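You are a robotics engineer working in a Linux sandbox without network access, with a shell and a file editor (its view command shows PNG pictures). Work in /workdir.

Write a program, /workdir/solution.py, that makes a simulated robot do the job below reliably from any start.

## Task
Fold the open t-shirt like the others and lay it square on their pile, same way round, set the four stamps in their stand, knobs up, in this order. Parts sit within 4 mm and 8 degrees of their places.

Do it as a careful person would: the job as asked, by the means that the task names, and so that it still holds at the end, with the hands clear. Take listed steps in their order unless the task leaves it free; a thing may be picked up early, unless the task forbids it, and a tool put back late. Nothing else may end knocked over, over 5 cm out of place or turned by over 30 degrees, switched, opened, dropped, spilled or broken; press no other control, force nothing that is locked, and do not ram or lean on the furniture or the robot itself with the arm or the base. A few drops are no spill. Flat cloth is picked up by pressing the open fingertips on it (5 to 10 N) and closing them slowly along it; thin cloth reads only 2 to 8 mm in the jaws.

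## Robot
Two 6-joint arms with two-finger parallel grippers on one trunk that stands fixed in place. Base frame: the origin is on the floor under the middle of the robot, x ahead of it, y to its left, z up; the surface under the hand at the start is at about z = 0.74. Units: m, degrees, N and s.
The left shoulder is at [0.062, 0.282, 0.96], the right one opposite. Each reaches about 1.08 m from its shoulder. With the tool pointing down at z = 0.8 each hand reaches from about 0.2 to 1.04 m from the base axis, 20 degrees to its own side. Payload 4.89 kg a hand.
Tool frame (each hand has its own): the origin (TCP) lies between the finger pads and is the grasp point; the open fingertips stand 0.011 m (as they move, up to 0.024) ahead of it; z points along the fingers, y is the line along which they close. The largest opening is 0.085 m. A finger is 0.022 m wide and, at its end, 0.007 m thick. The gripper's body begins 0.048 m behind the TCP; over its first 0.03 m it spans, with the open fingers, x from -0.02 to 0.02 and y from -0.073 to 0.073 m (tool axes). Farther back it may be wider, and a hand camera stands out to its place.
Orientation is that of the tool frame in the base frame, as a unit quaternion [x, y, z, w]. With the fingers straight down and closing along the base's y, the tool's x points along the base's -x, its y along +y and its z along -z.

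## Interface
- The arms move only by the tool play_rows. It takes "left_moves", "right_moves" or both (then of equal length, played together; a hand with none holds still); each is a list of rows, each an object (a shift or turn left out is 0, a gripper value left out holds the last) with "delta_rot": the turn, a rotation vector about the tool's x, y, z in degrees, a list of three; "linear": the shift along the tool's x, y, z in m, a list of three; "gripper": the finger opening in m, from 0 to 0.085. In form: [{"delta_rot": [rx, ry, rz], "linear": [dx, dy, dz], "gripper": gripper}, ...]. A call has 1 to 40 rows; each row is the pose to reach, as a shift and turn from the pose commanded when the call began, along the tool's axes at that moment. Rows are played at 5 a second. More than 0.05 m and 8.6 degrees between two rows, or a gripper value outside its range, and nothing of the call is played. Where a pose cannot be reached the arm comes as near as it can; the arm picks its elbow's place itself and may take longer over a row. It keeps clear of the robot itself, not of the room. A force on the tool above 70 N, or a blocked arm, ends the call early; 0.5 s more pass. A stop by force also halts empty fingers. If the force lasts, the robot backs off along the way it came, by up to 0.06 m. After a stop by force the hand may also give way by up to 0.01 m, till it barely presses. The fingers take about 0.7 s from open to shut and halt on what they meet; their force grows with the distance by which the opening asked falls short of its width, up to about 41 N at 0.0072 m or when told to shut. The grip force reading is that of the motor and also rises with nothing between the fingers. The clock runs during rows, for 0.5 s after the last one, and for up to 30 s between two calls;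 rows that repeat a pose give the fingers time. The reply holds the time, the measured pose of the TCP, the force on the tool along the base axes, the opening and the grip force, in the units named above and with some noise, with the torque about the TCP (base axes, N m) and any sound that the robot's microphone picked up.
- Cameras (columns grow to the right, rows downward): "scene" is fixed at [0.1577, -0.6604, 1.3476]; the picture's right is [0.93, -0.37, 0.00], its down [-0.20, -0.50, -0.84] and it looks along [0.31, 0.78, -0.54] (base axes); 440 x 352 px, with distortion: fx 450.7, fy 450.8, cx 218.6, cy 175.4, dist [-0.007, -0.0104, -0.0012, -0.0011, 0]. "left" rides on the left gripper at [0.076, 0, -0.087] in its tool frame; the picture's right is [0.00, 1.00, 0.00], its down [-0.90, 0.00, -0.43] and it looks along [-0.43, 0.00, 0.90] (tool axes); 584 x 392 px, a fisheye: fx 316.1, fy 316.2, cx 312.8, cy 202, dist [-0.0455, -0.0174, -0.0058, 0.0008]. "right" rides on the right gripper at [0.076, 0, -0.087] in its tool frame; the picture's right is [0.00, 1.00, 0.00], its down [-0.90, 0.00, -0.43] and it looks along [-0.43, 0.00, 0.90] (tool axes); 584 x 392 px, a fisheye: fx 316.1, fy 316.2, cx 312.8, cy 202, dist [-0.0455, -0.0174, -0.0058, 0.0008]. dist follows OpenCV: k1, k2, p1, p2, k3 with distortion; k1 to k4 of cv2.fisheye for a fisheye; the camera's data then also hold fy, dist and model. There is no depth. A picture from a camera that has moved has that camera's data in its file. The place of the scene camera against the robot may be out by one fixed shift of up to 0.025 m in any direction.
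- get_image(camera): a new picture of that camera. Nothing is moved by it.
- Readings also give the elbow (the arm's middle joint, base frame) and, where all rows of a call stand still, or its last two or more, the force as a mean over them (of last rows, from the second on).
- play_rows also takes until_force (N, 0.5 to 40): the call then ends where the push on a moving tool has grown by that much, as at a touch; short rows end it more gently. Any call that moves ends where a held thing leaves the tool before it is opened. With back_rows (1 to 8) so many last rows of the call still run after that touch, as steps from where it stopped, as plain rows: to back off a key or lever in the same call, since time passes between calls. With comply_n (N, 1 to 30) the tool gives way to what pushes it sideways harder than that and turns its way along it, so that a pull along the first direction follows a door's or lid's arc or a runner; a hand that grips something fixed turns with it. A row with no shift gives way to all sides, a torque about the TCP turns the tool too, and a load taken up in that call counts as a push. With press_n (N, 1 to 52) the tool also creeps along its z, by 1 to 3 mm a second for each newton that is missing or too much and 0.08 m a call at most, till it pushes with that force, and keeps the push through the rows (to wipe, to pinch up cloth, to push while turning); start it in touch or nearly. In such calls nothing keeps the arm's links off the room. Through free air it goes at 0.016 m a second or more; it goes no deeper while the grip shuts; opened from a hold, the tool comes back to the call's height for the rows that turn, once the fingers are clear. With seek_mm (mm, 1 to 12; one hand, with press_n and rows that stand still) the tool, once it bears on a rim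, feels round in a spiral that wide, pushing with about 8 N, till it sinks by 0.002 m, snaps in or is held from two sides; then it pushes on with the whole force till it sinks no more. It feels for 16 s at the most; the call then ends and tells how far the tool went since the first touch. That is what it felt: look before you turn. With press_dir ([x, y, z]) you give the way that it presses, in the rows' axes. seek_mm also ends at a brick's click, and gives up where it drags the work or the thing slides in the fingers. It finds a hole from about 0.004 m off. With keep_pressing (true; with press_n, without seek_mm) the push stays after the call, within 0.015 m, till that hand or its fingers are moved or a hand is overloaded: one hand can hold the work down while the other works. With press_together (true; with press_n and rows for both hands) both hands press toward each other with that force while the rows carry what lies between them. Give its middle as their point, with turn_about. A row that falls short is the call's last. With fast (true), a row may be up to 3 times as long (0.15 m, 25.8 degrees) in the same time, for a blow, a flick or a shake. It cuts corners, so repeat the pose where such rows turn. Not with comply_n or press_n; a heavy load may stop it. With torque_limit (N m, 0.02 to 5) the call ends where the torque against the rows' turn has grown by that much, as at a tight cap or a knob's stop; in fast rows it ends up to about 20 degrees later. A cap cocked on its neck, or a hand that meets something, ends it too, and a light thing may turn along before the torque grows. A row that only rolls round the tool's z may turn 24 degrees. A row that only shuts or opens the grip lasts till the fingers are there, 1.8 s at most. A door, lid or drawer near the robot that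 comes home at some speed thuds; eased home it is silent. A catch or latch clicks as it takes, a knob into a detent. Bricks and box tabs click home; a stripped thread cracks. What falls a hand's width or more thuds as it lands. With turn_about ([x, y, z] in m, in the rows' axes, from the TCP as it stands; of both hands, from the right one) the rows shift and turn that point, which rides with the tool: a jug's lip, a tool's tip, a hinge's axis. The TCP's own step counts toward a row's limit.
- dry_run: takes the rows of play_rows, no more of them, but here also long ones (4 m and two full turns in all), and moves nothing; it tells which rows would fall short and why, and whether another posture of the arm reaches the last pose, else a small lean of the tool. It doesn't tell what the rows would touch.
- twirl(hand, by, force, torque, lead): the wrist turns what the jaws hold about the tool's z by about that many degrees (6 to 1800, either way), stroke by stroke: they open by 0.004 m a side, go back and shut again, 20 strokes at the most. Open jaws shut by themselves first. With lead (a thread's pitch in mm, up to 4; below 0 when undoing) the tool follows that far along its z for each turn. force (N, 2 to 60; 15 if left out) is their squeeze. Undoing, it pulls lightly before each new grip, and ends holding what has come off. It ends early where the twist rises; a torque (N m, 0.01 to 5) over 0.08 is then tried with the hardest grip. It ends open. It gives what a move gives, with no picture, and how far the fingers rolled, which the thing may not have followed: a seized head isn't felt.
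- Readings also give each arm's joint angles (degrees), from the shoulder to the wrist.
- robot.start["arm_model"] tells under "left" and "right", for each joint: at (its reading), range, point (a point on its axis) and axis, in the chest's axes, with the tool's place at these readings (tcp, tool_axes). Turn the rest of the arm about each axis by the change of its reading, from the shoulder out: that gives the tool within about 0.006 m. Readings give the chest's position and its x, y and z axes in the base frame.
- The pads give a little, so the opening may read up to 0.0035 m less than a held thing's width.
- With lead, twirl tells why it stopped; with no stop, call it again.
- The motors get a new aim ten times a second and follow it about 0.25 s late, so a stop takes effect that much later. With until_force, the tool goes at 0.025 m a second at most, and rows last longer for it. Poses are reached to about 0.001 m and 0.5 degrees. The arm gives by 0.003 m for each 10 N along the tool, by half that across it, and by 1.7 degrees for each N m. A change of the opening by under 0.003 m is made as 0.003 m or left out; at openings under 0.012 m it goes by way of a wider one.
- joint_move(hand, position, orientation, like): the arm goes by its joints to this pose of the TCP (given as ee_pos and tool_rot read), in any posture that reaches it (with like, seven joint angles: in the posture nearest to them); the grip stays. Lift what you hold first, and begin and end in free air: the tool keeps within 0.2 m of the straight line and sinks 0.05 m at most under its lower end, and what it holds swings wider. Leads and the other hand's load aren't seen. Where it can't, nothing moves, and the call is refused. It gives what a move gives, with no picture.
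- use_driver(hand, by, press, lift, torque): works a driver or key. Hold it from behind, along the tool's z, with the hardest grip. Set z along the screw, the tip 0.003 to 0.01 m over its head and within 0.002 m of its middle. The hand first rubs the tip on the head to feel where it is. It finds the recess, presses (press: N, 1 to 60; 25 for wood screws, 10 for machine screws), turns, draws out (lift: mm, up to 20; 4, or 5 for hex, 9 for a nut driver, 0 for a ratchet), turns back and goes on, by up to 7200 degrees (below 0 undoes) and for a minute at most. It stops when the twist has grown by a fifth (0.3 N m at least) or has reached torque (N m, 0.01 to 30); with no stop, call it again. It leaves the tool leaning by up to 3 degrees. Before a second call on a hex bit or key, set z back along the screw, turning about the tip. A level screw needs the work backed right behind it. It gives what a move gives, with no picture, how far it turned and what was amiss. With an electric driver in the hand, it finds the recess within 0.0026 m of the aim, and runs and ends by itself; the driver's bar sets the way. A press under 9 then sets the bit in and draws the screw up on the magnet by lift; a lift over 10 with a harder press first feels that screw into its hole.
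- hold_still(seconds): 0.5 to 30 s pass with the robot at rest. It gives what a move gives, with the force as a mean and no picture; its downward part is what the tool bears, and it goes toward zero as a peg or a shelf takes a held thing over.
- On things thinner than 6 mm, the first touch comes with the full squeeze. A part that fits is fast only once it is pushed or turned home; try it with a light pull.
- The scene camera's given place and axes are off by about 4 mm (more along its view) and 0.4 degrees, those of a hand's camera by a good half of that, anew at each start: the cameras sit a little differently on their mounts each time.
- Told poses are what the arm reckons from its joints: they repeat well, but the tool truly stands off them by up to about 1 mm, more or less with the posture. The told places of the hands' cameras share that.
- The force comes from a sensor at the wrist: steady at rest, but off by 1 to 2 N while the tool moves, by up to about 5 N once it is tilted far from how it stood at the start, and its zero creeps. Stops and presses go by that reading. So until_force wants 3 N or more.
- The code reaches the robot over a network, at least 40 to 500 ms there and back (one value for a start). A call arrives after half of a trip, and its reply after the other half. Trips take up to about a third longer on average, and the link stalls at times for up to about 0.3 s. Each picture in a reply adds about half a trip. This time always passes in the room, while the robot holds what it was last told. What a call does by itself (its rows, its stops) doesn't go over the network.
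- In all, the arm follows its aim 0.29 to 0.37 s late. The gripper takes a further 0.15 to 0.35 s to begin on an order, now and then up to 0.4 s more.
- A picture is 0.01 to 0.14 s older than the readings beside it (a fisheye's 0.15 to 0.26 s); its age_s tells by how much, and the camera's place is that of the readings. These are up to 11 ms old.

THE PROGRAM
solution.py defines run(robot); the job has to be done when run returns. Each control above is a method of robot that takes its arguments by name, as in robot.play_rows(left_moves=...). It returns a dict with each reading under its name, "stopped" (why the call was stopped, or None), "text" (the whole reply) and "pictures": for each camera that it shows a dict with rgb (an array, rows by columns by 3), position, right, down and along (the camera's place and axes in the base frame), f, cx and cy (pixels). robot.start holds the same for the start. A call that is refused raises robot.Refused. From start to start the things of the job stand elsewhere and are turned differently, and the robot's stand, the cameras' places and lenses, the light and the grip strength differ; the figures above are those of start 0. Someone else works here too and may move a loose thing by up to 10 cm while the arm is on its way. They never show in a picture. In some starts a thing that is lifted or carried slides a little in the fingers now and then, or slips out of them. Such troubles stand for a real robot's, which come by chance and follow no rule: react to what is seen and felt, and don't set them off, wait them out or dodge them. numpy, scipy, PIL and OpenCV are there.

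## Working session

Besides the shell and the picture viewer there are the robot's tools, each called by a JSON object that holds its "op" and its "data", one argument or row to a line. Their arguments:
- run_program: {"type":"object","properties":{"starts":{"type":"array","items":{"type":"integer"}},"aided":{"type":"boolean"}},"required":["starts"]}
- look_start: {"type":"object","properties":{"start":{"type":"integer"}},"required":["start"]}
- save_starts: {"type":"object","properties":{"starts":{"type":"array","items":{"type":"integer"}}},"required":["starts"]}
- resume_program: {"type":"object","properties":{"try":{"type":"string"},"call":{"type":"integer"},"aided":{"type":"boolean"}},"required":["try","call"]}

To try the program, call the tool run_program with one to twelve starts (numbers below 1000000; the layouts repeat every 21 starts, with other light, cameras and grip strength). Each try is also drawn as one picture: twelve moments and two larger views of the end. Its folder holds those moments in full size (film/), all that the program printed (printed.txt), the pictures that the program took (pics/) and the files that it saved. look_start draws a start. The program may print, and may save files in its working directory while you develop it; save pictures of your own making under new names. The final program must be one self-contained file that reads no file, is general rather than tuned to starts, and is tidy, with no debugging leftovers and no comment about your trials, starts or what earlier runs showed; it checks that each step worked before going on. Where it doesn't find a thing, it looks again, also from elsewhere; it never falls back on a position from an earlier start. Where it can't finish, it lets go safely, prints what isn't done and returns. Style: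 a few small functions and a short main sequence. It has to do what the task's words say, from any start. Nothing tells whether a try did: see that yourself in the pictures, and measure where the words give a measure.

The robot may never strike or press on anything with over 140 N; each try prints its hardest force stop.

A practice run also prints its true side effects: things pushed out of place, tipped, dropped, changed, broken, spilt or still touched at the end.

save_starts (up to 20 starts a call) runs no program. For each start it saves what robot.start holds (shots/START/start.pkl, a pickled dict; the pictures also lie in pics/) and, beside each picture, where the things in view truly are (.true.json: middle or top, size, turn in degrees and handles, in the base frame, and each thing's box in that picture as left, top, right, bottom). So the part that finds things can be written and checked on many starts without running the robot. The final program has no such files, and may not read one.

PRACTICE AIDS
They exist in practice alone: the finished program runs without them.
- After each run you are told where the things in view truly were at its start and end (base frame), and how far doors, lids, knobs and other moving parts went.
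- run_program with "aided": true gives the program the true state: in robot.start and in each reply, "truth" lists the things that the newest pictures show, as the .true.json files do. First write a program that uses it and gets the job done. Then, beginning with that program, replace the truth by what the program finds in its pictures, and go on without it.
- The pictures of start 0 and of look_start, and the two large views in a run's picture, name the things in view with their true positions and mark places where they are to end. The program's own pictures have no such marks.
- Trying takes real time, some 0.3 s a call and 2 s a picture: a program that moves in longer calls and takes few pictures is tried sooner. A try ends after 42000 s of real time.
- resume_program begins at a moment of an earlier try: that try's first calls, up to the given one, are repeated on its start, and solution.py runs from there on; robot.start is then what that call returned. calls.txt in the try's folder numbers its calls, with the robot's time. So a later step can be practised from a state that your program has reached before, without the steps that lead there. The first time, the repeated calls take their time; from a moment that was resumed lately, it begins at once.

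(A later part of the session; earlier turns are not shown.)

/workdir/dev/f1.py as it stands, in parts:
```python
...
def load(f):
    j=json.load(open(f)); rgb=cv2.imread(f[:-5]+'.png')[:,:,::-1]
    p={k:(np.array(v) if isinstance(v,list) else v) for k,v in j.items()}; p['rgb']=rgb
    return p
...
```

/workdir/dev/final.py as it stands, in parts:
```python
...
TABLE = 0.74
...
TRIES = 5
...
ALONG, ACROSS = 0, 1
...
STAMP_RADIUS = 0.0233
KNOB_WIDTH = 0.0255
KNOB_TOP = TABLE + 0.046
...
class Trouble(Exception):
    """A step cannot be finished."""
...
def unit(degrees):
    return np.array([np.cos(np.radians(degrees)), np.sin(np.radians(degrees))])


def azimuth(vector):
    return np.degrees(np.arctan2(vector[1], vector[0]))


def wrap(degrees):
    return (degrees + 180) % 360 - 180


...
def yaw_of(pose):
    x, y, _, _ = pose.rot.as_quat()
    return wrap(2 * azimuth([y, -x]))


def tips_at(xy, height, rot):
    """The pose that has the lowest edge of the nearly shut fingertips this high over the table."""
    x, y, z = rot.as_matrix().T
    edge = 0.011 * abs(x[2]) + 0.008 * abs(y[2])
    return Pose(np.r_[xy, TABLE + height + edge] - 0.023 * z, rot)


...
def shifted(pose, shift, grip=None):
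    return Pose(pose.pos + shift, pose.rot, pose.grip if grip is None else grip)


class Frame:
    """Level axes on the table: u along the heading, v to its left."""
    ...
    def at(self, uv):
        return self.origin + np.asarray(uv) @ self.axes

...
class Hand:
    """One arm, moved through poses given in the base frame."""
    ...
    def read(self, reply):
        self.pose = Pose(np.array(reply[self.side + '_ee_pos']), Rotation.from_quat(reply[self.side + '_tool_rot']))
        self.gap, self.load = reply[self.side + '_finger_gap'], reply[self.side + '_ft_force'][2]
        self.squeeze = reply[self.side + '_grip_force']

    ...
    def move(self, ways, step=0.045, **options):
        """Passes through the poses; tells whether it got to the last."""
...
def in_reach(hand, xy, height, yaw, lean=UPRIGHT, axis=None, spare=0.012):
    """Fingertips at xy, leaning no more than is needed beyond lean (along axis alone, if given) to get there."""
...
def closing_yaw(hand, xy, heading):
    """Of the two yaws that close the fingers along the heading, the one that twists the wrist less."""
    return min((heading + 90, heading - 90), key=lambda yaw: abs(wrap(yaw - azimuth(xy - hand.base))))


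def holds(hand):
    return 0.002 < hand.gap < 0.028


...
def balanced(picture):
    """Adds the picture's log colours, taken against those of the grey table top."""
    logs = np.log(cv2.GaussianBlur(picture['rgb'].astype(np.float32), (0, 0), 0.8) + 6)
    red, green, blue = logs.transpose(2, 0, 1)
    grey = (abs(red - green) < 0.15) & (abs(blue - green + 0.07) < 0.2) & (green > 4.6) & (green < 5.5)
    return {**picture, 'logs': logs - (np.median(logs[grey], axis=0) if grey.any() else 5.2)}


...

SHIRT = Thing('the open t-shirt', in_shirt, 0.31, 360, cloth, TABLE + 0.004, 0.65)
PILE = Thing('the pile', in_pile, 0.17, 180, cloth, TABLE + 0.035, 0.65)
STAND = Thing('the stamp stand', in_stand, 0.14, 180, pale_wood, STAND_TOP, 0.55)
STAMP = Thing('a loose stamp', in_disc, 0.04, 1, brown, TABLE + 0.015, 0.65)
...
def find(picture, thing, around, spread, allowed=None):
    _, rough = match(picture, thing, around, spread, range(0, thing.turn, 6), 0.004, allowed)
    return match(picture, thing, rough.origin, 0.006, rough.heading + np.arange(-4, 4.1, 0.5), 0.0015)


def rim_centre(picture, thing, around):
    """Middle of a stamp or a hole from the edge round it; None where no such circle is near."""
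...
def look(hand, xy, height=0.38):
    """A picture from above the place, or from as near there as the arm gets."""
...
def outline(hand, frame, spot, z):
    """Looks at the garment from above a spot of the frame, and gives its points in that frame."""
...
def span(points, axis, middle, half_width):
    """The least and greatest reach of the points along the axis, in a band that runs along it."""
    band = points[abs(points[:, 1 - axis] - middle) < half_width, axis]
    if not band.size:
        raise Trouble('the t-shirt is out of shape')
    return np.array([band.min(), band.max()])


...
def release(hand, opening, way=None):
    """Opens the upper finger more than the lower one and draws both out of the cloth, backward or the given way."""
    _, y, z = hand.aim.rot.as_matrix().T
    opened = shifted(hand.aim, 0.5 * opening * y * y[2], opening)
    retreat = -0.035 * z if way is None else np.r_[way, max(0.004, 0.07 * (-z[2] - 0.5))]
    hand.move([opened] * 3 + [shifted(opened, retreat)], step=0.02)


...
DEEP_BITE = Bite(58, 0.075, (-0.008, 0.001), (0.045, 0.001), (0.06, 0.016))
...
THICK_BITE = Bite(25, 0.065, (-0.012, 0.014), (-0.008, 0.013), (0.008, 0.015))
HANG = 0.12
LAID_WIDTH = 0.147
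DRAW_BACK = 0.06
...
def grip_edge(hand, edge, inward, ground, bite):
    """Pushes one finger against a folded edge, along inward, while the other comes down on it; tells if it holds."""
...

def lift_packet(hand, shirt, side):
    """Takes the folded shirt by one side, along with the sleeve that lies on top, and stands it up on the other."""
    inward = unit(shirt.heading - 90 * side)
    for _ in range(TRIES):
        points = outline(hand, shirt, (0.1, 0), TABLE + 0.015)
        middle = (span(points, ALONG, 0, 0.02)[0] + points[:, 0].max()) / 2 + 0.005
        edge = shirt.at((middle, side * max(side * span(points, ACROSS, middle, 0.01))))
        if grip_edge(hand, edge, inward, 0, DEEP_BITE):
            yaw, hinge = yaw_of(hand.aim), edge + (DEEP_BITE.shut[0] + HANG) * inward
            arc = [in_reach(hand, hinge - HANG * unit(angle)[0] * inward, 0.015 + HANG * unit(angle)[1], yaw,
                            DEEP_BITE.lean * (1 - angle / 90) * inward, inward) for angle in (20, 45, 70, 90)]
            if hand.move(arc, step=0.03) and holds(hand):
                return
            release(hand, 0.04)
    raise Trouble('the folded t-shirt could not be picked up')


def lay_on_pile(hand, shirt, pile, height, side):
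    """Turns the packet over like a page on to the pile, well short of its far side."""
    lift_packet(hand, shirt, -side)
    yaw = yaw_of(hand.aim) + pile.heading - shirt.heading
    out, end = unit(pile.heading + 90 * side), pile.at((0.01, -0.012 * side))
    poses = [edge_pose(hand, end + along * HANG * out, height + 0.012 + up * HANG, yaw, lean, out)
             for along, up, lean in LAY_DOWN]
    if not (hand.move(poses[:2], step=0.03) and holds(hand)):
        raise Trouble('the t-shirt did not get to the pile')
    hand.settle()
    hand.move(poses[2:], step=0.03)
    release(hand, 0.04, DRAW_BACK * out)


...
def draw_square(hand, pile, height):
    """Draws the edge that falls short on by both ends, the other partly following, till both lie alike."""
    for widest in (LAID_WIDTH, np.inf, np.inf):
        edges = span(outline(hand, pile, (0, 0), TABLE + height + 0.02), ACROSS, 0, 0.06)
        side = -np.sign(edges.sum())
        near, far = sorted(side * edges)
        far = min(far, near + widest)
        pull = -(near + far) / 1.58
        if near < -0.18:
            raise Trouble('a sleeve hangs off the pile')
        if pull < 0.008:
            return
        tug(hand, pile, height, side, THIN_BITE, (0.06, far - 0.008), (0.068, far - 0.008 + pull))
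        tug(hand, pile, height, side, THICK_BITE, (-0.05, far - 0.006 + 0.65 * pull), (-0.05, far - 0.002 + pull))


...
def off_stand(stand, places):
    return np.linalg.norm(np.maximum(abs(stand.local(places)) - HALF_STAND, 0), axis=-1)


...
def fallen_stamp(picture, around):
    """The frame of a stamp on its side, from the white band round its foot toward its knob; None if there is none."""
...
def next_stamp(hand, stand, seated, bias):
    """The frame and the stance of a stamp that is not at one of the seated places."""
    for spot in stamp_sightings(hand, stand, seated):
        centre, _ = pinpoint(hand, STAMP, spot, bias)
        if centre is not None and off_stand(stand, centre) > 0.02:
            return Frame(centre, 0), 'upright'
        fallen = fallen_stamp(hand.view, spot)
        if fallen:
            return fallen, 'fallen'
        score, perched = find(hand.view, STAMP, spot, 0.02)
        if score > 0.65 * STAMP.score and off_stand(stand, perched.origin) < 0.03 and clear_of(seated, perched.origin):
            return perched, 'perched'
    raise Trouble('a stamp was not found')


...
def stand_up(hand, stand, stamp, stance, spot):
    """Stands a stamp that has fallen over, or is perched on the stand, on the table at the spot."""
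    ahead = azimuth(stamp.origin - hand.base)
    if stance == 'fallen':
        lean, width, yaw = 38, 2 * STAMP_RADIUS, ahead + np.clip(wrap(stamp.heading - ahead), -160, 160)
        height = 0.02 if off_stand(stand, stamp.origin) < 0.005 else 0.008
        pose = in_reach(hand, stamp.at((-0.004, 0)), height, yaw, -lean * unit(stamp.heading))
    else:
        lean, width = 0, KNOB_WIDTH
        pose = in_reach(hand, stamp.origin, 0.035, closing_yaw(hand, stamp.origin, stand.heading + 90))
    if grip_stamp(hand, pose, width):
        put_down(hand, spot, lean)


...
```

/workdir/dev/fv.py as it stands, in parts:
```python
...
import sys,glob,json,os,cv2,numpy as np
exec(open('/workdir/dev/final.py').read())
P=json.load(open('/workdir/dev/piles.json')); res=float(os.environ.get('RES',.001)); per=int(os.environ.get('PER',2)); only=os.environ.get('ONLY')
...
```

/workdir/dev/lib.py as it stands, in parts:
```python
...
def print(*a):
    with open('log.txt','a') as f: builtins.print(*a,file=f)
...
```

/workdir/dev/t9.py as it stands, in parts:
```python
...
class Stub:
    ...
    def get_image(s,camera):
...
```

View /workdir/out/m.png

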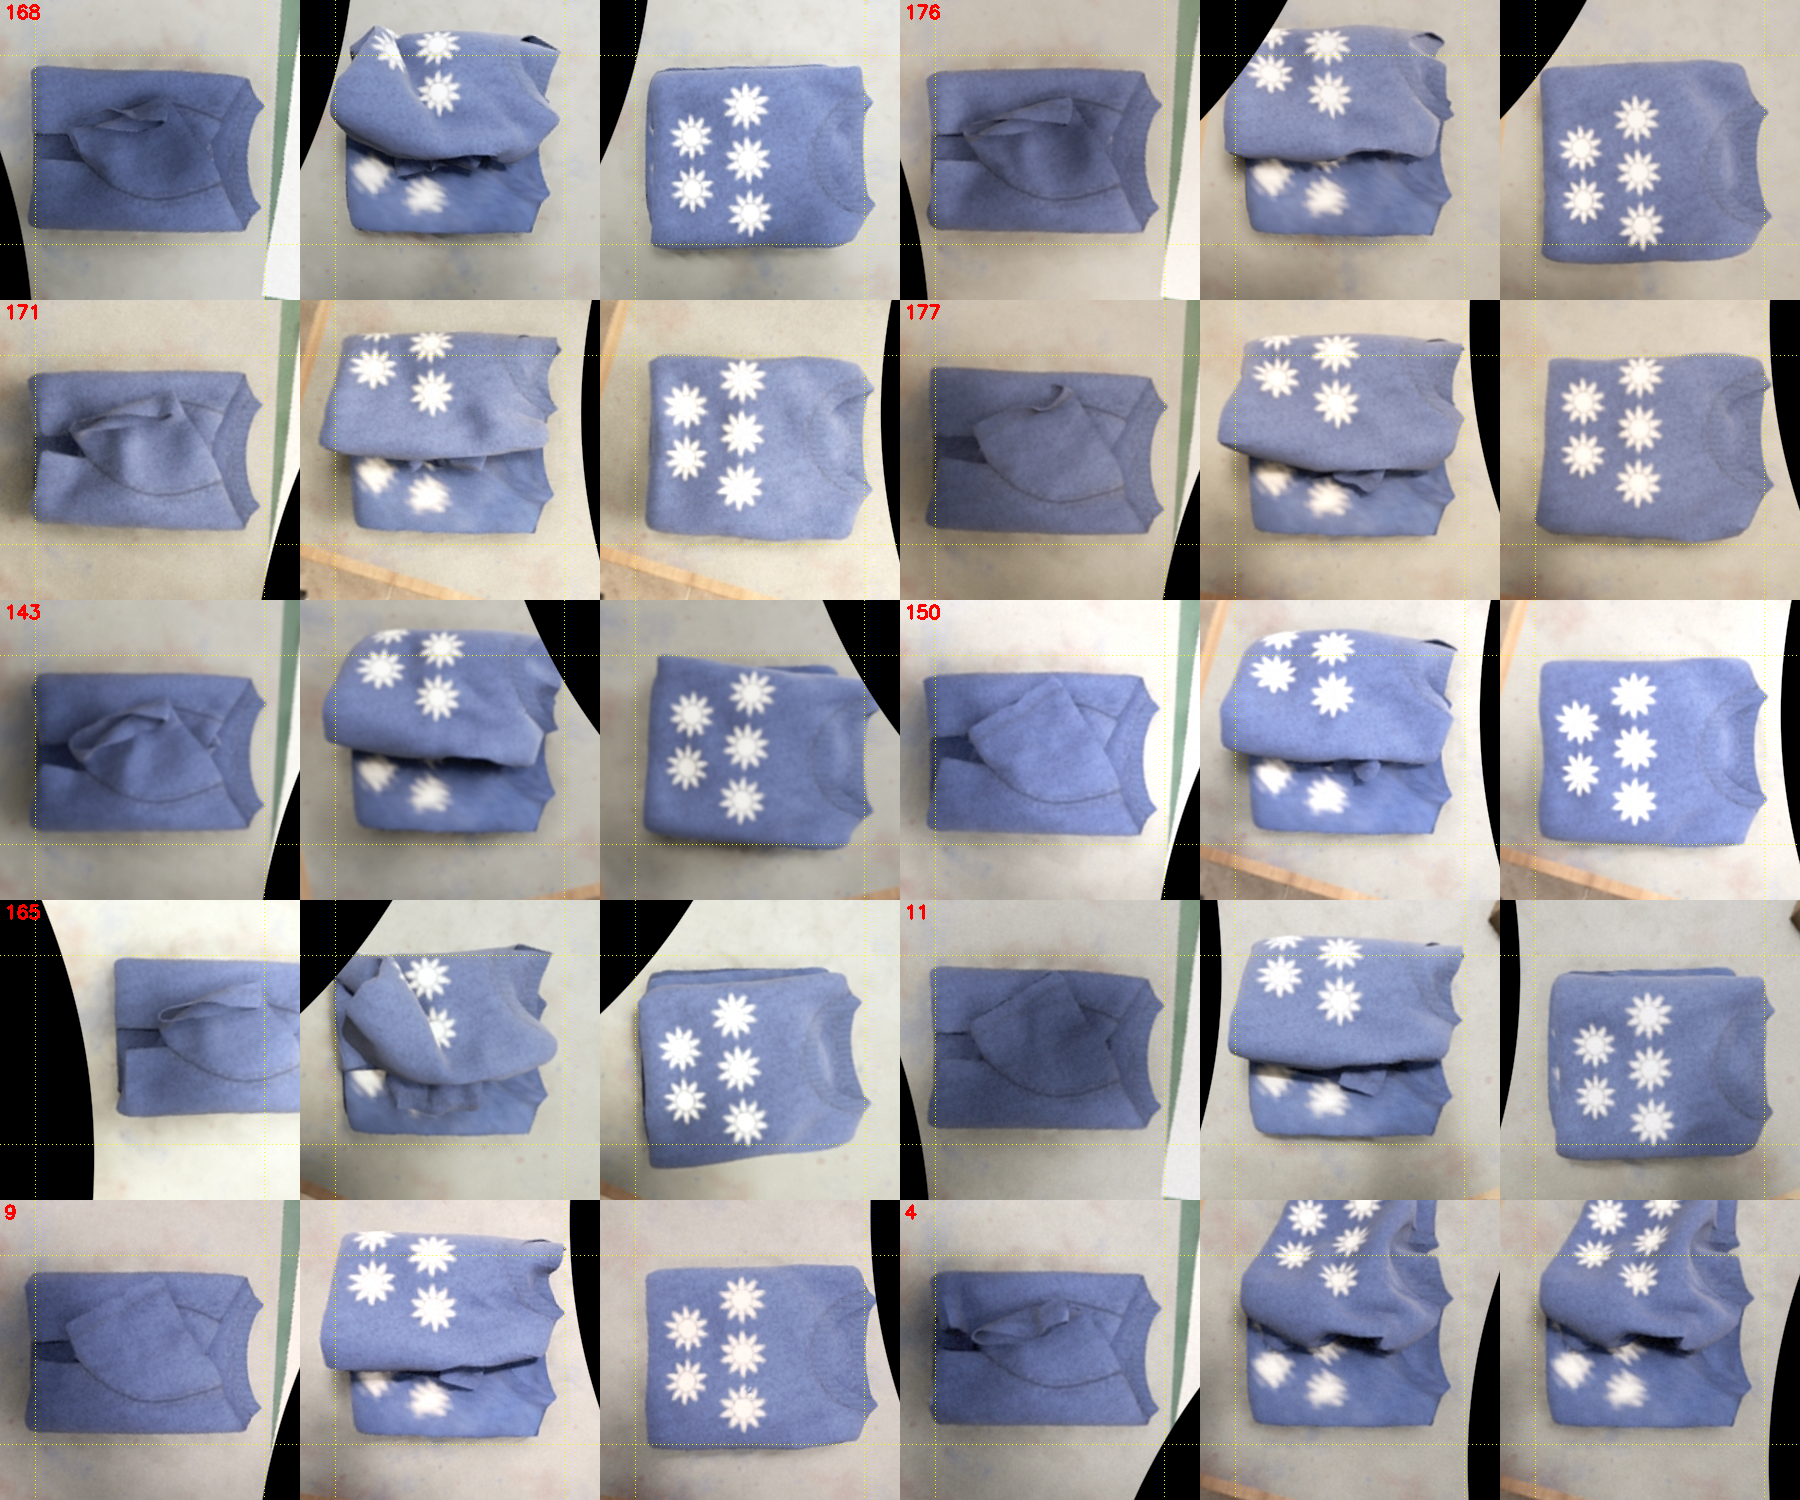

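```bash
cd /workdir; python3 - <<'E'
s=open('dev/final.py').read()
def rep(a,b):
    global s
    assert s.count(a)==1,a
    s=s.replace(a,b)
rep("    for widest in (LAID_WIDTH, np.inf, np.inf):\n","    for widest, slack in ((LAID_WIDTH, 0.012), (np.inf, 0.017), (np.inf, 0.026)):\n")
rep("        if pull < 0.008:\n","        if near + far > -slack:\n")
rep("""            return Frame(centre, 0), 'upright'
""","""            return Frame(centre, 0), 'upright'
        centre = rim_centre(hand.view, STAMP._replace(z=KNOB_TOP), spot)
        if centre is not None and off_stand(stand, centre) > 0.02:
            return Frame(centre, azimuth(centre - hand.base) + 90), 'upturned'
""")
rep('''    """Stands a stamp that has fallen over, or is perched on the stand, on the table at the spot."""
    ahead = azimuth(stamp.origin - hand.base)
    if stance == 'fallen':
        lean, width, yaw = 38, 2 * STAMP_RADIUS, ahead + np.clip(wrap(stamp.heading - ahead), -160, 160)
        height = 0.02 if off_stand(stand, stamp.origin) < 0.005 else 0.008
        pose = in_reach(hand, stamp.at((-0.004, 0)), height, yaw, -lean * unit(stamp.heading))
    else:
        lean, width = 0, KNOB_WIDTH
        pose = in_reach(hand, stamp.origin, 0.035, closing_yaw(hand, stamp.origin, stand.heading + 90))
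''','''    """Stands a perched or fallen stamp on the table at the spot; an upturned one it lays on its side there."""
    ahead = azimuth(stamp.origin - hand.base)
    if stance == 'perched':
        lean, width = 0, KNOB_WIDTH
        pose = in_reach(hand, stamp.origin, 0.035, closing_yaw(hand, stamp.origin, stand.heading + 90))
    else:
        lean, width, yaw = 38, 2 * STAMP_RADIUS, ahead + np.clip(wrap(stamp.heading - ahead), -160, 160)
        height = 0.022 if stance == 'upturned' or off_stand(stand, stamp.origin) < 0.005 else 0.008
        pose = in_reach(hand, stamp.at((-0.004, 0)), height, yaw, -lean * unit(stamp.heading))
''')
open('dev/final.py','w').write(s)
E
awk 'length>120' dev/final.py
cat > dev/c6.py <<'E'
# close looks that pass as upturned
import sys,glob,json,os,numpy as np
sys.path.insert(0,'/workdir/dev')
import final as F
from f1 import load
from multiprocessing import Pool
def work(f):
    if json.load(open(f))['position'][2]>=1.0: return None
    p=F.balanced(load(f)); xy=p['position'][:2]+.006*p['down'][:2]/np.linalg.norm(p['down'][:2])
    return f[14:],F.rim_centre(p,F.STAMP,xy) is not None,F.rim_centre(p,F.STAMP._replace(z=F.KNOB_TOP),xy),F.fallen_stamp(p,xy) is not None
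if __name__=='__main__':
    Fs=sorted(f for b in ('035','036','037','038','039') for f in glob.glob(f'/workdir/runs/{b}_start*/pics/*.json') if '000_' not in f and 'true' not in f and 'scene' not in f)
    with Pool(8) as P: R=[r for r in P.map(work,Fs,8) if r]
    print(len(R))
    for r in R:
        if r[2] is not None: print(*r)
E
python3 dev/c6.py
python3 - <<'E'
import sys,glob,os; sys.path.insert(0,'/workdir/dev')
from final import *
from f1 import load
C=sorted((int(os.path.basename(f).split('_')[0]),f) for f in glob.glob('/workdir/runs/039_start4/pics/*.json') if '000_' not in f)
p=balanced(load(C[2][1])); s,fr=find(p,SHIRT,p['position'][:2],.3); print(s,fr.origin.tolist(),fr.heading)
import pickle; print(pickle.load(open('/workdir/shots/4/start.pkl','rb'))['arm_model']['left']['point'][0])
E
sed -n 86,113p runs/039_start4/calls.txt | cut -c1-150 | tr '\n' ';'; grep -n "" dev/piles.json | head -3
```

```text
600
035_start18/pics/151_left.json False [0.86716245 0.12263668] False
035_start18/pics/152_left.json False [0.86716129 0.12262089] False
035_start9/pics/085_right.json True [ 0.7360642  -0.18695449] False
035_start9/pics/086_right.json True [ 0.73609061 -0.18708782] False
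036_start11/pics/448_left.json False [0.59336005 0.19660996] False
036_start11/pics/449_left.json False [0.59335816 0.19661576] False
036_start18/pics/490_left.json False [0.81424592 0.16065386] False
036_start18/pics/491_left.json False [0.81423746 0.16084647] False
039_start165/pics/559_left.json False [0.73182215 0.03213648] False
039_start165/pics/595_left.json False [0.73236435 0.03162919] False
039_start165/pics/630_left.json False [0.73160221 0.03215448] False
039_start165/pics/654_left.json False [0.73193427 0.03213906] False
039_start165/pics/662_left.json False [0.73242687 0.03144502] False
039_start165/pics/683_left.json False [0.73256774 0.03165229] False
039_start165/pics/721_left.json False [0.73271366 0.03186515] False
039_start165/pics/789_left.json False [0.73236657 0.03181089] False
039_start165/pics/827_left.json False [0.7322892  0.03175154] False
039_start165/pics/877_left.json False [0.73273605 0.03162965] False
039_start165/pics/915_left.json False [0.73272066 0.03177551] False
0.73103964 [0.7544000000000001, 0.09309999999999999] 183.0
[0.06, 0.42, 0.0]
86 107.5 s play_rows;87 107.8 s dry_run;88 111.4 s play_rows;89 112.4 s play_rows;90 112.6 s get_image;91 113.0 s dry_run;92 113.2 s dry_run;93 116.0 s play_rows;94 117.3 s play_rows;95 119.3 s play_rows;96 122.2 s play_rows;97 122.4 s dry_run;98 122.6 s dry_run;99 122.8 s dry_run;100 123.0 s dry_run;101 125.5 s play_rows;102 125.7 s dry_run;103 125.9 s dry_run;104 126.1 s dry_run;105 126.3 s dry_run;106 126.5 s dry_run;107 126.7 s dry_run;108 129.6 s play_rows;109 130.6 s play_rows;110 133.9 s play_rows;111 136.1 s play_rows;112 136.3 s dry_run;113 139.2 s play_rows;1:{"0": [0.465, -0.621, -98.0], "4": [0.771, 0.498, 106.0], "5": [0.773, 0.59, 75.0], "7": [0.809, 0.585, 113.0], "10": [0.784, 0.588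, 74.0], "12": [0.804, 0.509, 85.0], "13": [0.707, 0.592, 105.0], "15": [0.446, -0.641, -60.0], "16": [0.51, -0.657, -58.0], "17": [0.776, 0.65, 77.0], "18": [0.834, -0.637, -66.0], "19": [0.76, 0.676, 70.0], "2": [0.739, 0.531, 77.0], "3": [0.791, 0.684, 107.0], "8": [0.437, -0.609, -80.0], "11": [0.524, -0.636, -109.0], "20": [0.746, 0.618, 94.0], "1": [0.746, 0.638, 108.0], "9": [0.776, 0.655, 98.0], "6": [0.801, 0.499, 117.0], "14": [0.759, 0.678, 112.0]}
```

```bash
cd /workdir; cat > dev/r1.py <<'E'


# ---- dev: replay of the carry of 039_start4 with pictures
_play = Hand.play
def play(self, poses, **o):
    ok = _play(self, poses, **o)
    print('play', len(poses), ok, 'gap', self.gap, 'sq', self.squeeze, 'load', self.load, self.pose.pos.round(3))
    if self.pose.pos[2] < 0.96:
        for cam in ('left', 'scene'):
            r = self.robot.get_image(camera=cam)
    return ok
Hand.play = play

def run(robot):
    robot.start.setdefault('arm_model', {'left': {'point': [[0.06, 0.42, 0]]}})
    hand = Hand(robot, 'left')
    shirt, pile = Frame((0.7544, 0.0931), 183), Frame((0.771, 0.498), 196)
    lay_on_pile(hand, shirt, pile, 0.042, -1)
    look(hand, pile.origin)
E
cat dev/final.py dev/r1.py > solution.py; python3 - <<'E'
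import sys,glob,os; sys.path.insert(0,'/workdir/dev')
from final import *
from f1 import load
for d in sorted(glob.glob('/workdir/runs/039_start*')):
    C=sorted((int(os.path.basename(f).split('_')[0]),f) for f in glob.glob(d+'/pics/*.json') if '000_' not in f)
    o=[]
    for n,f in C[:4]:
        p=balanced(load(f)); s,fr=find(p,SHIRT,p['position'][:2],.3); o.append((round(float(s),2),fr.origin.round(3).tolist(),fr.heading))
    print(d[-12:],o)
E
```

```text
/039_start11 [(0.69, [0.497, -0.254], np.float64(3.0)), (0.3, [0.504, -0.506], np.float64(74.0)), (0.69, [0.498, -0.253], np.float64(3.0)), (0.73, [0.496, -0.253], np.float64(2.5))]
039_start143 [(0.73, [0.754, 0.251], np.float64(182.5)), (0.26, [0.78, 0.527], np.float64(248.0)), (0.72, [0.753, 0.252], np.float64(182.5)), (0.59, [0.755, 0.251], np.float64(182.5))]
039_start150 [(0.73, [0.757, 0.251], np.float64(183.0)), (0.27, [0.821, 0.812], np.float64(102.5)), (0.28, [0.685, 0.693], np.float64(206.0)), (0.73, [0.757, 0.251], np.float64(183.0))]
039_start165 [(0.68, [0.798, -0.254], np.float64(3.0)), (0.33, [0.827, -0.509], np.float64(115.0)), (0.68, [0.797, -0.255], np.float64(3.0)), (0.71, [0.795, -0.253], np.float64(3.5))]
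039_start168 [(0.7, [0.493, -0.253], np.float64(3.0)), (0.28, [0.449, -0.494], np.float64(75.5)), (0.69, [0.494, -0.252], np.float64(3.0)), (0.73, [0.493, -0.255], np.float64(2.5))]
039_start171 [(0.72, [0.755, 0.252], np.float64(183.0)), (0.25, [0.82, 0.811], np.float64(102.5)), (0.27, [0.683, 0.693], np.float64(207.0)), (0.73, [0.754, 0.252], np.float64(183.0))]
039_start176 [(0.69, [0.498, -0.254], np.float64(3.0)), (0.27, [0.496, -0.448], np.float64(207.0)), (0.34, [0.482, -0.31], np.float64(163.5)), (0.68, [0.498, -0.254], np.float64(3.0))]
039_start177 [(0.71, [0.757, 0.252], np.float64(183.0)), (0.24, [0.839, 0.416], np.float64(234.0)), (0.7, [0.757, 0.251], np.float64(183.0)), (0.58, [0.757, 0.252], np.float64(183.0))]
s/039_start4 [(0.74, [0.755, 0.093], np.float64(183.0)), (0.27, [0.788, 0.19], np.float64(345.5)), (0.73, [0.754, 0.093], np.float64(183.0)), (0.61, [0.756, 0.092], np.float64(183.5))]
s/039_start9 [(0.71, [0.758, 0.253], np.float64(183.0)), (0.24, [0.822, 0.738], np.float64(210.0)), (0.71, [0.758, 0.252], np.float64(183.0)), (0.58, [0.759, 0.253], np.float64(183.0))]
```

```bash
cd /workdir; cat > dev/c7.py <<'E'
# scores of the shirt, the pile and the stand in pictures taken from above them, and elsewhere
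import sys,glob,json,os,numpy as np
sys.path.insert(0,'/workdir/dev')
from final import *
from f1 import load
from multiprocessing import Pool
P=json.load(open('/workdir/dev/piles.json'))
def work(d):
    s=d.split('start')[1]; pile=np.array(P[str(int(s)%21)][:2])
    C=sorted((int(os.path.basename(f).split('_')[0]),f) for f in glob.glob(d+'/pics/*.json') if '000_' not in f and 'true' not in f)
    pos=[np.array(json.load(open(f))['position']) for n,f in C]
    i0=[i for i,p in enumerate(pos) if p[2]<1][0]-1
    ls=lambda i,T,sp=.3:find(balanced(load(C[i][1])),T,pos[i][:2],sp)
    sh=[ls(i,SHIRT) for i in range(4)]; o=max(sh,key=lambda a:a[0])[1].origin
    out={'shirt':[float(a[0]) for i,a in enumerate(sh) if np.linalg.norm(pos[i][:2]-o)<.06][:2]}
    near=[i for i in range(i0) if np.linalg.norm(pos[i][:2]-pile)<.1][:3]
    out['pile']=[float(ls(i,PILE,.12)[0]) for i in near]
    ov=[i for i in range(i0,len(C)) if np.linalg.norm(pos[i]-pos[i0])<.05]
    out['stand']=[float(ls(i,STAND)[0]) for i in ov]
    out['nostand']=[float(a[0]) for i in (1,near[-1]) for a in [ls(i,STAND)]]
    return out
if __name__=='__main__':
    with Pool(8) as Q: R=Q.map(work,sorted(d for b in ('031','032','038','039') for d in glob.glob(f'/workdir/runs/{b}_start*')))
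    for k in R[0]: v=np.sort(sum((r[k] for r in R),[])); print(k,len(v),v[:8].round(2),np.median(v).round(2),v[-4:].round(2))
E
time python3 dev/c7.py
```

```text
shirt 92 [0.67 0.67 0.68 0.68 0.68 0.68 0.68 0.68] 0.72 [0.74 0.74 0.74 0.74]
pile 138 [0.62 0.63 0.63 0.67 0.71 0.71 0.71 0.72] 0.92 [0.93 0.93 0.93 0.93]
stand 552 [0.63 0.64 0.64 0.64 0.66 0.68 0.69 0.7 ] 0.81 [0.9  0.9  0.92 0.92]
nostand 92 [0.15 0.18 0.18 0.18 0.18 0.18 0.19 0.19] 0.25 [0.32 0.32 0.32 0.33]
real	2m7.384s
user	4m3.516s
sys	0m5.231s
```

```bash
cd /workdir; sed -i "s/cloth, TABLE + 0.004, 0.65)/cloth, TABLE + 0.004, 0.55)/; s/pale_wood, STAND_TOP, 0.55)/pale_wood, STAND_TOP, 0.5)/" dev/final.py; grep -n "= Thing" dev/final.py; cat dev/final.py dev/r1.py > solution.py
```

```text
326:SHIRT = Thing('the open t-shirt', in_shirt, 0.31, 360, cloth, TABLE + 0.004, 0.55)
327:PILE = Thing('the pile', in_pile, 0.17, 180, cloth, TABLE + 0.035, 0.65)
328:STAND = Thing('the stamp stand', in_stand, 0.14, 180, pale_wood, STAND_TOP, 0.5)
329:STAMP = Thing('a loose stamp', in_disc, 0.04, 1, brown, TABLE + 0.015, 0.65)
331:BAND = Thing('the band of a stamp', in_band, 0.032, 180, white_line, TABLE + 0.035, 0.72)
332:HOLE = Thing('a hole', in_disc, 0.04, 1, dark, STAND_TOP, 0.05)
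```

{"op": "resume_program", "data": {
  "try": "039_start4",
  "call": 86,
  "aided": true
}}

```text
start 4: the program ran to its end; ended at 147 s after 47 calls; force stops 0; side effects: none; picture: runs/040_start4/film.png
truly, at the start (base frame, m): blue t-shirt middle [0.744, 0.1, 0.742], its own corners (two of the hem, then the upper outer ends) [[0.966, 0.278, 0.742], [0.984, -0.054, 0.742], [0.642, -0.158, 0.743], [0.616, 0.346, 0.743]], the middle of its top edge [0.541, 0.089, 0.742], 100% lying open; round stamp middle [0.825, -0.194, 0.763], turned -135.0 degrees; round stamp middle [0.903, -0.417, 0.763], turned 20.0 degrees; round stamp middle [0.921, -0.295, 0.763], turned 89.0 degrees; round stamp middle [0.758, -0.325, 0.763], turned 95.0 degrees; stamp stand middle [0.685, -0.3, 0.749], turned 90.0 degrees; kit case middle [0.395, -0.26, 0.757], turned -90.0 degrees; napkin middle [0.37, 0.11, 0.741], its own corners [[0.206, -0.023, 0.741], [0.502, -0.053, 0.742], [0.528, 0.242, 0.741], [0.242, 0.272, 0.741]], 99% lying open
truly, at the end (base frame, m): blue t-shirt middle [0.788, 0.401, 0.783], its own corners (two of the hem, then the upper outer ends) [[0.822, 0.338, 0.749], [0.813, 0.479, 0.783], [0.788, 0.416, 0.782], [0.761, 0.234, 0.744]], the middle of its top edge [0.706, 0.382, 0.78], 28% lying open; round stamp middle [0.825, -0.194, 0.763], turned -135.0 degrees; round stamp middle [0.903, -0.417, 0.763], turned 20.0 degrees; round stamp middle [0.921, -0.295, 0.763], turned 89.0 degrees; round stamp middle [0.758, -0.325, 0.763], turned 95.0 degrees; folded blue t-shirt middle [0.771, 0.498, 0.771], turned 106.0 degrees; folded blue t-shirt middle [0.772, 0.49, 0.75], turned 104.0 degrees; kit case middle [0.395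, -0.26, 0.757], turned -90.0 degrees; hexagonal resist block middle [0.5, 0.395, 0.758], turned -73.0 degrees
play 14 True gap 0.0852 sq 0.0 load -0.3 [0.707 0.058 1.02 ]
play 1 True gap 0.0852 sq 0.0 load -0.1 [0.707 0.058 1.02 ]
play 10 True gap 0.0753 sq 0.0 load 1.2 [0.659 0.01  0.816]
play 2 True gap 0.0753 sq 0.1 load 1.2 [0.659 0.01  0.785]
play 6 True gap 0.0753 sq 0.5 load 0.9 [0.657 0.063 0.786]
play 10 True gap 0.0072 sq 16.4 load 1.7 [0.658 0.049 0.776]
play 8 True gap 0.0069 sq 14.7 load -0.6 [0.65  0.187 0.898]
play 9 True gap 0.0069 sq 14.8 load -1.2 [0.803 0.351 0.95 ]
play 1 True gap 0.0069 sq 15.0 load -1.0 [0.803 0.351 0.949]
play 9 True gap 0.0069 sq 13.4 load -0.4 [0.76  0.5   0.818]
play 7 True gap 0.0396 sq 0.1 load -1.2 [0.746 0.548 0.84 ]
play 10 True gap 0.0852 sq 0.0 load 0.1 [0.83  0.505 1.022]
play 1 True gap 0.0852 sq 0.0 load 0.0 [0.83  0.505 1.021]
```

```bash
cd /workdir; ls runs/040_start4/pics | grep png | tr '\n' ' '; python3 - <<'E'
import cv2,numpy as np,glob,os
L=sorted(f for f in glob.glob('/workdir/runs/040_start4/pics/*_left.png') if '000_' not in f); S=sorted(f for f in glob.glob('/workdir/runs/040_start4/pics/*_scene.png') if '000_' not in f)
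a=[cv2.imread(f)[:,120:500] for f in L[1:6]]
b=[cv2.resize(cv2.imread(f)[30:220,190:380],(380,380),interpolation=cv2.INTER_CUBIC) for f in S[:5]]
cv2.imwrite('/workdir/out/m.png',np.vstack([np.hstack(a),np.hstack(b)]))
E
head -30 runs/030_start123/printed.txt
```

```text
108_left.png 113_left.png 114_scene.png 116_left.png 117_scene.png 119_left.png 120_scene.png 122_left.png 123_scene.png 129_left.png 130_scene.png 138_left.png 139_scene.png 141_left.png 142_scene.png 144_left.png 145_scene.png 147_left.png 148_scene.png 152_left.png 
```

View /workdir/out/m.png

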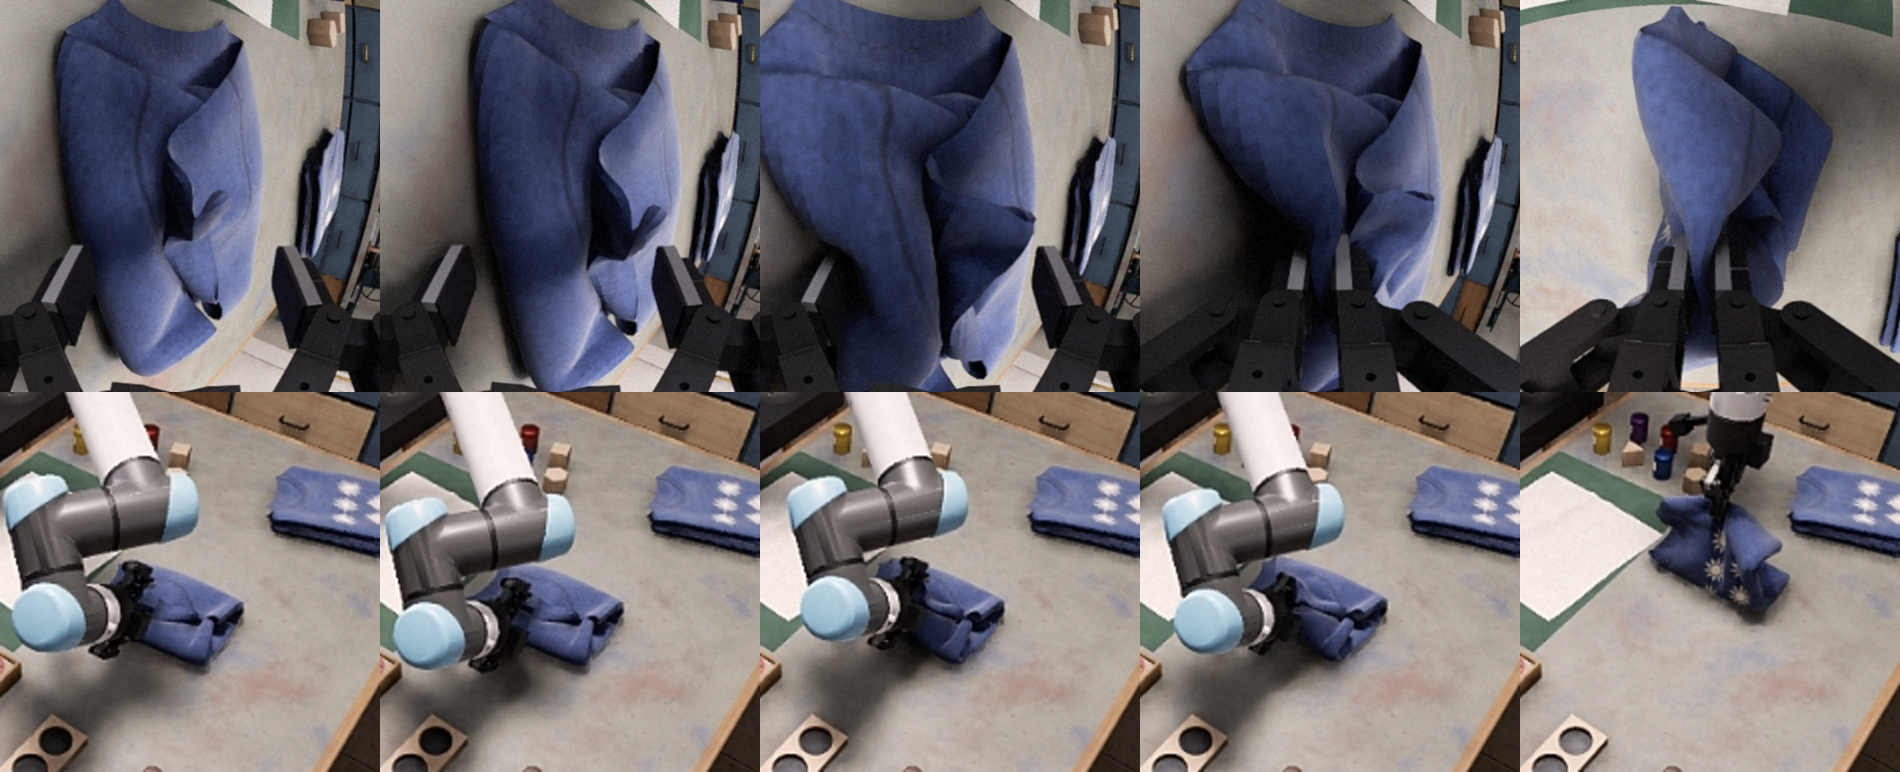

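```bash
cd /workdir; ls runs/030_start123 runs/028_start93 | tr '\n' ' '; cat dev/st3.py | head -40; cat dev/dbg.py | head -50
```

```text
runs/028_start93: calls.txt film film.png log.txt pics printed.txt snap01_look.pkl snap02_look.pkl snap03_flat.pkl snap04_flat.pkl snap05_half.pkl snap06_half.pkl snap07_half.pkl snap08_half.pkl snap09_half.pkl snap10_pile.pkl snap11_packet.pkl snap12_under.pkl snap13_grip.pkl snap14_hang.pkl snap15_pre.pkl solution.py  runs/030_start123: calls.txt film film.png log.txt pics printed.txt snap01_look.pkl snap02_look.pkl snap03_flat.pkl snap04_flat.pkl snap05_half.pkl snap06_half.pkl snap07_half.pkl snap08_half.pkl snap09_half.pkl snap10_pile.pkl snap11_packet.pkl snap12_under.pkl snap13_grip.pkl snap14_hang.pkl snap15_pre.pkl snap16_under.pkl snap17_grip.pkl snap18_mid.pkl snap19_fin.pkl snap20_sidefin.pkl solution.py # st3.py batch starts... : packet | pre | end | fin | side, two runs a row
import sys,glob
exec(open('/workdir/dev/st2.py').read().split('for s in sys.argv')[0])
tags=os.environ.get('TAGS','packet,pre,fin,sidefin').split(','); per=int(os.environ.get('PER',2)); tiles=[]
for s in sys.argv[2:]:
    d=f'/workdir/runs/{sys.argv[1]}_start{s}'; lg=open(d+'/log.txt').read()
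    m=re.search(r'^SHIRT \[\s*(\S+)\s+(\S+)\s*\] (\S+)',lg,re.M)
    o=np.array([float(m[1]),float(m[2].strip(']'))]); head=float(m[3]); a=np.radians(head); U=np.array([np.cos(a),np.sin(a)]); r=[]
    for t in tags:
        k=-1
        if t[-1].isdigit(): t,k=t[:-1],int(t[-1])
        F=sorted(glob.glob(f'{d}/snap*_{t}.pkl'))
        if not F or k>=len(F): r.append(np.zeros((Hh,Hh,3),np.uint8)); continue
        c,tr=L(F[k])
        if t=='packet': im=grid(view(c,o+.1*U,head,.15,.15,.76,res),.15,.15,(-.0945,.0945),(-.1,))
        elif t=='half': im=view(c,o+.1*U,head,.27,.27,.75,res*1.5)
        elif t=='flat': im=view(c,o,head,.3,.3,.75,res*2)
        elif t in('pre','end','fin','mid','one'):
            po,ph=truepile(d,tr)
            if np.cos(np.radians(ph-head))<0: ph+=180
            im=grid(view(c,po,ph,.15,.15,.797,res),.15,.15,(-.0945,.0945),(-.1145,.1145))
        elif t.startswith('side'): im=gam(c['rgb'][::-1,::-1][40:300,150:410])
        else: im=gam(c['rgb'][60:392,146:478])
        r.append(cv2.resize(im,(Hh,Hh),interpolation=cv2.INTER_AREA))
    im=np.hstack(r); cv2.putText(im,s,(4,18),0,.6,(255,0,0),2); tiles.append(im)
while len(tiles)%per: tiles.append(tiles[0]*0)
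cv2.imwrite('/workdir/out/m.png',np.vstack([np.hstack(tiles[i:i+per]) for i in range(0,len(tiles),per)])[...,::-1])


import os, builtins, pickle
np.set_printoptions(precision=4, suppress=True, linewidth=160)
START = int(os.getcwd().split('start')[-1]) if 'start' in os.getcwd() else -1
def log(*a):
    with open('log.txt', 'a') as f: builtins.print(*a, file=f)
_n = [0]; TAG = ['look']; H = []
def snap(hand, name):
    r = hand.robot.get_image(camera=hand.side); c = r['pictures'][hand.side]; _n[0] += 1; hand.truth = r.get('truth')
    pickle.dump((c, hand.truth), open(f'snap{_n[0]:02d}_{name}.pkl', 'wb')); return c
def say(hand, tag):
    L = hand.reply; h = hand.side
    log(tag, 't', L['t'], 'p', L[h + '_ee_pos'], 'F', L[h + '_ft_force'], 'gap', L[h + '_finger_gap'], 'gf', L[h + '_grip_force'], L['stopped'])
def things(hand, name):
    return [{k: v for k, v in t.items() if k in ("centre","yaw","tilt","corners","top_z","neck","own_corners")} for t in hand.truth or [] if t["name"] == name]

W = []
def place_watcher(hands, hand, shirt):
    other = [h for h in hands if h is not hand][0]; d = np.sign(other.base[1]); t = shirt.at((0.12, 0))
    pose = Pose(np.r_[min(t[0] + .08, .8), t[1] + .42 * d, .95], orient(-90 * d, 52 * unit(-90 * d + 12 * -d)), OPEN)
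    if other.reaches(pose): other.travel(pose); W[:] = [other]
def watch(name):
    if W: snap(W[0], 'w' + name)
```

```bash
cd /workdir; cut -c1-170 runs/028_start93/log.txt | tail -8; for d in runs/02[6-9]_start* runs/030_start*; do echo -n "$(basename $d|sed s/_start/_/):$(grep -m1 -E '^(grip|edge grip|sandwich)' $d/log.txt | grep -o 'gap [0-9.]*' | cut -c7-) "; done
```

```text
SHORT 0.0368 0.3 [0.7781 0.6485 0.768 ] t: 93.4 left joints allow a turn about the tool's z of: [160.0, -180.0] stopped in row 3 (left hand): the force on the tool change
touch t 93.4 p [0.7783, 0.6486, 0.8048] F [-0.1, 0.1, -0.2] gap 0.0 gf 28.5 stopped in row 3 (left hand): the force on the tool changed by as much as was asked; the comma
pile [0.7766 0.6485] 188.5 0.0416399999999999 [{'centre': [0.776, 0.655, 0.771], 'yaw': 98.0, 'tilt': 0}, {'centre': [0.776, 0.647, 0.75], 'yaw': 95.0, 'tilt': 0}]
extent [-0.018 -0.076] [0.214 0.094] [0.104 0.092]
fold grip t 106.9 p [0.6516, 0.1887, 0.7749] F [1.0, 0.1, 1.2] gap 0.0069 gf 21.4 None
laid t 115.2 p [0.7652, 0.6803, 0.8124] F [-2.1, 0.7, -1.4] gap 0.0063 gf 19.6 None
edges -0.222 -0.069 0.19400000000000003 [{'centre': [0.782, 0.568, 0.783], 'corners': [[0.857, 0.693, 0.782], [0.706, 0.666, 0.783], [0.708, 0.388, 0.748], [0.764, 0.397,
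TROUBLE a sleeve hangs off the pile
026_42: 026_46: 026_47: 026_49: 026_52: 026_54: 026_55: 026_57: 026_58: 026_59: 026_60: 026_61: 027_63: 027_65: 027_66: 027_67: 027_70: 027_71: 027_74: 027_75: 027_76: 027_80: 027_81: 027_83: 028_102: 028_84: 028_85: 028_86: 028_87: 028_88: 028_89: 028_92: 028_93: 028_94: 028_95: 028_99: 029_105: 029_106: 029_107: 029_108: 029_109: 029_110: 029_111: 029_112: 029_113: 029_114: 029_116: 029_120: 030_123: 030_126: 030_127: 030_128: 030_129: 030_130: 030_131: 030_132: 030_134: 030_135: 030_137: 030_140: 
```

```bash
cd /workdir; for d in runs/02[5-9]_start* runs/030_start*; do echo -n "$(basename $d|sed s/_start/_/):$(grep -m1 -E '^fold grip' $d/log.txt | grep -o 'gap [0-9.]* gf [0-9]*' | sed 's/gap 0.0//; s/ gf /\//')$(grep -q TROUBLE $d/log.txt && echo ' FAIL')  "; done | fold -w 200
```

```text
025_0:  026_42:065/18  026_46:095/39  026_47:084/22  026_49:079/41  026_52:083/25  026_54:072/22  026_55:073/28  026_57:104/28  026_58:091/23  026_59:079/33  026_60:109/24  026_61:081/26  027_63:084/3
3  027_65:08/20  027_66:084/17  027_67:076/23  027_70:088/40  027_71:088/39  027_74:052/26  027_75:076/27  027_76:079/35  027_80:081/33  027_81:108/38  027_83:079/22  028_102:104/33  028_84:093/26  02
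8_85:085/28  028_86:084/28  028_87:082/26  028_88:104/35  028_89:097/25  028_92:089/30  028_93:069/21 FAIL  028_94:071/23 FAIL  028_95:088/26  028_99:077/29  029_105:088/35  029_106:08/44  029_107:099
/30  029_108:08/29  029_109:084/25  029_110:092/33  029_111:065/17  029_112:084/30  029_113:104/23  029_114:076/28  029_116:081/15  029_120:079/21  030_123:096/40  030_126:085/27  030_127:084/24  030_
128:081/39  030_129:079/29  030_130:084/24  030_131:085/34  030_132:085/19  030_134:085/22  030_135:08/18  030_137:086/20  030_140:091/36  
```

```bash
cd /workdir; python3 - <<'E'
s=open('dev/final.py').read()
def rep(a,b):
    global s
    assert s.count(a)==1,a
    s=s.replace(a,b)
a=s.index('def lift_packet('); b=s.index('def lay_on_pile(')
s=s[:a]+'''def smooth_sleeve(hand, edge, inward):
    """Puts the held edge back and strokes the cuff on top toward it."""
    hand.move([shifted(hand.aim, np.r_[-0.035 * inward, -0.005])], step=0.015)
    release(hand, 0.04, -0.03 * inward)
    stroke = [tips_at(edge + depth * inward, height, hand.aim.rot)._replace(grip=0) for depth, height in STROKE]
    hand.move(stroke, step=0.02)


def lift_packet(hand, shirt, side):
    """Takes the folded shirt by one side, along with the sleeve that lies on top, and stands it up on the other."""
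    inward = unit(shirt.heading - 90 * side)
    for attempt in range(TRIES):
        points = outline(hand, shirt, (0.1, 0), TABLE + 0.015)
        middle = (span(points, ALONG, 0, 0.02)[0] + points[:, 0].max()) / 2 + 0.005
        edge = shirt.at((middle, side * max(side * span(points, ACROSS, middle, 0.01))))
        if not grip_edge(hand, edge, inward, 0, DEEP_BITE):
            continue
        if hand.gap < WITH_SLEEVE and attempt < 2:
            smooth_sleeve(hand, edge, inward)
            continue
        yaw, hinge = yaw_of(hand.aim), edge + (DEEP_BITE.shut[0] + HANG) * inward
        arc = [in_reach(hand, hinge - HANG * unit(angle)[0] * inward, 0.015 + HANG * unit(angle)[1], yaw,
                        DEEP_BITE.lean * (1 - angle / 90) * inward, inward) for angle in (20, 45, 70, 90)]
        if hand.move(arc, step=0.03) and holds(hand):
            return
        release(hand, 0.04)
    raise Trouble('the folded t-shirt could not be picked up')


'''+s[b:]
rep("HANG = 0.12\n","""# The jaws read at least this much when the top sleeve is between them.
WITH_SLEEVE = 0.0075
# The way of a stroke over that sleeve: depth past the edge and height.
STROKE = [(-0.01, 0.085), (0.095, 0.085), (0.095, 0.032), (0.015, 0.032), (0, 0.05)]
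HANG = 0.12
""")
open('dev/final.py','w').write(s)
E
sed -i 's/    if self.pose.pos\[2\] < 0.96:/    if self.pose.pos[2] < 0.83 and len(poses) > 5:/; s/for cam in (.left., .scene.)/for cam in ("left",)/' dev/r1.py; cat dev/final.py dev/r1.py > solution.py; cat > dev/rv.py <<'E'
# rv.py run cols : the hand pictures of a resumed run
import cv2,numpy as np,glob,os,sys
L=sorted(f for f in glob.glob(f'/workdir/runs/{sys.argv[1]}/pics/*t.png') if '000_' not in f); cols=int(sys.argv[2])
ims=[cv2.resize(cv2.imread(f)[:,110:500],None,fx=.8,fy=.8,interpolation=cv2.INTER_AREA) for f in L]
while len(ims)%cols: ims.append(ims[0]*0)
cv2.imwrite('/workdir/out/m.png',np.vstack([np.hstack(ims[i:i+cols]) for i in range(0,len(ims),cols)]))
E
```

```text
(no output)
```

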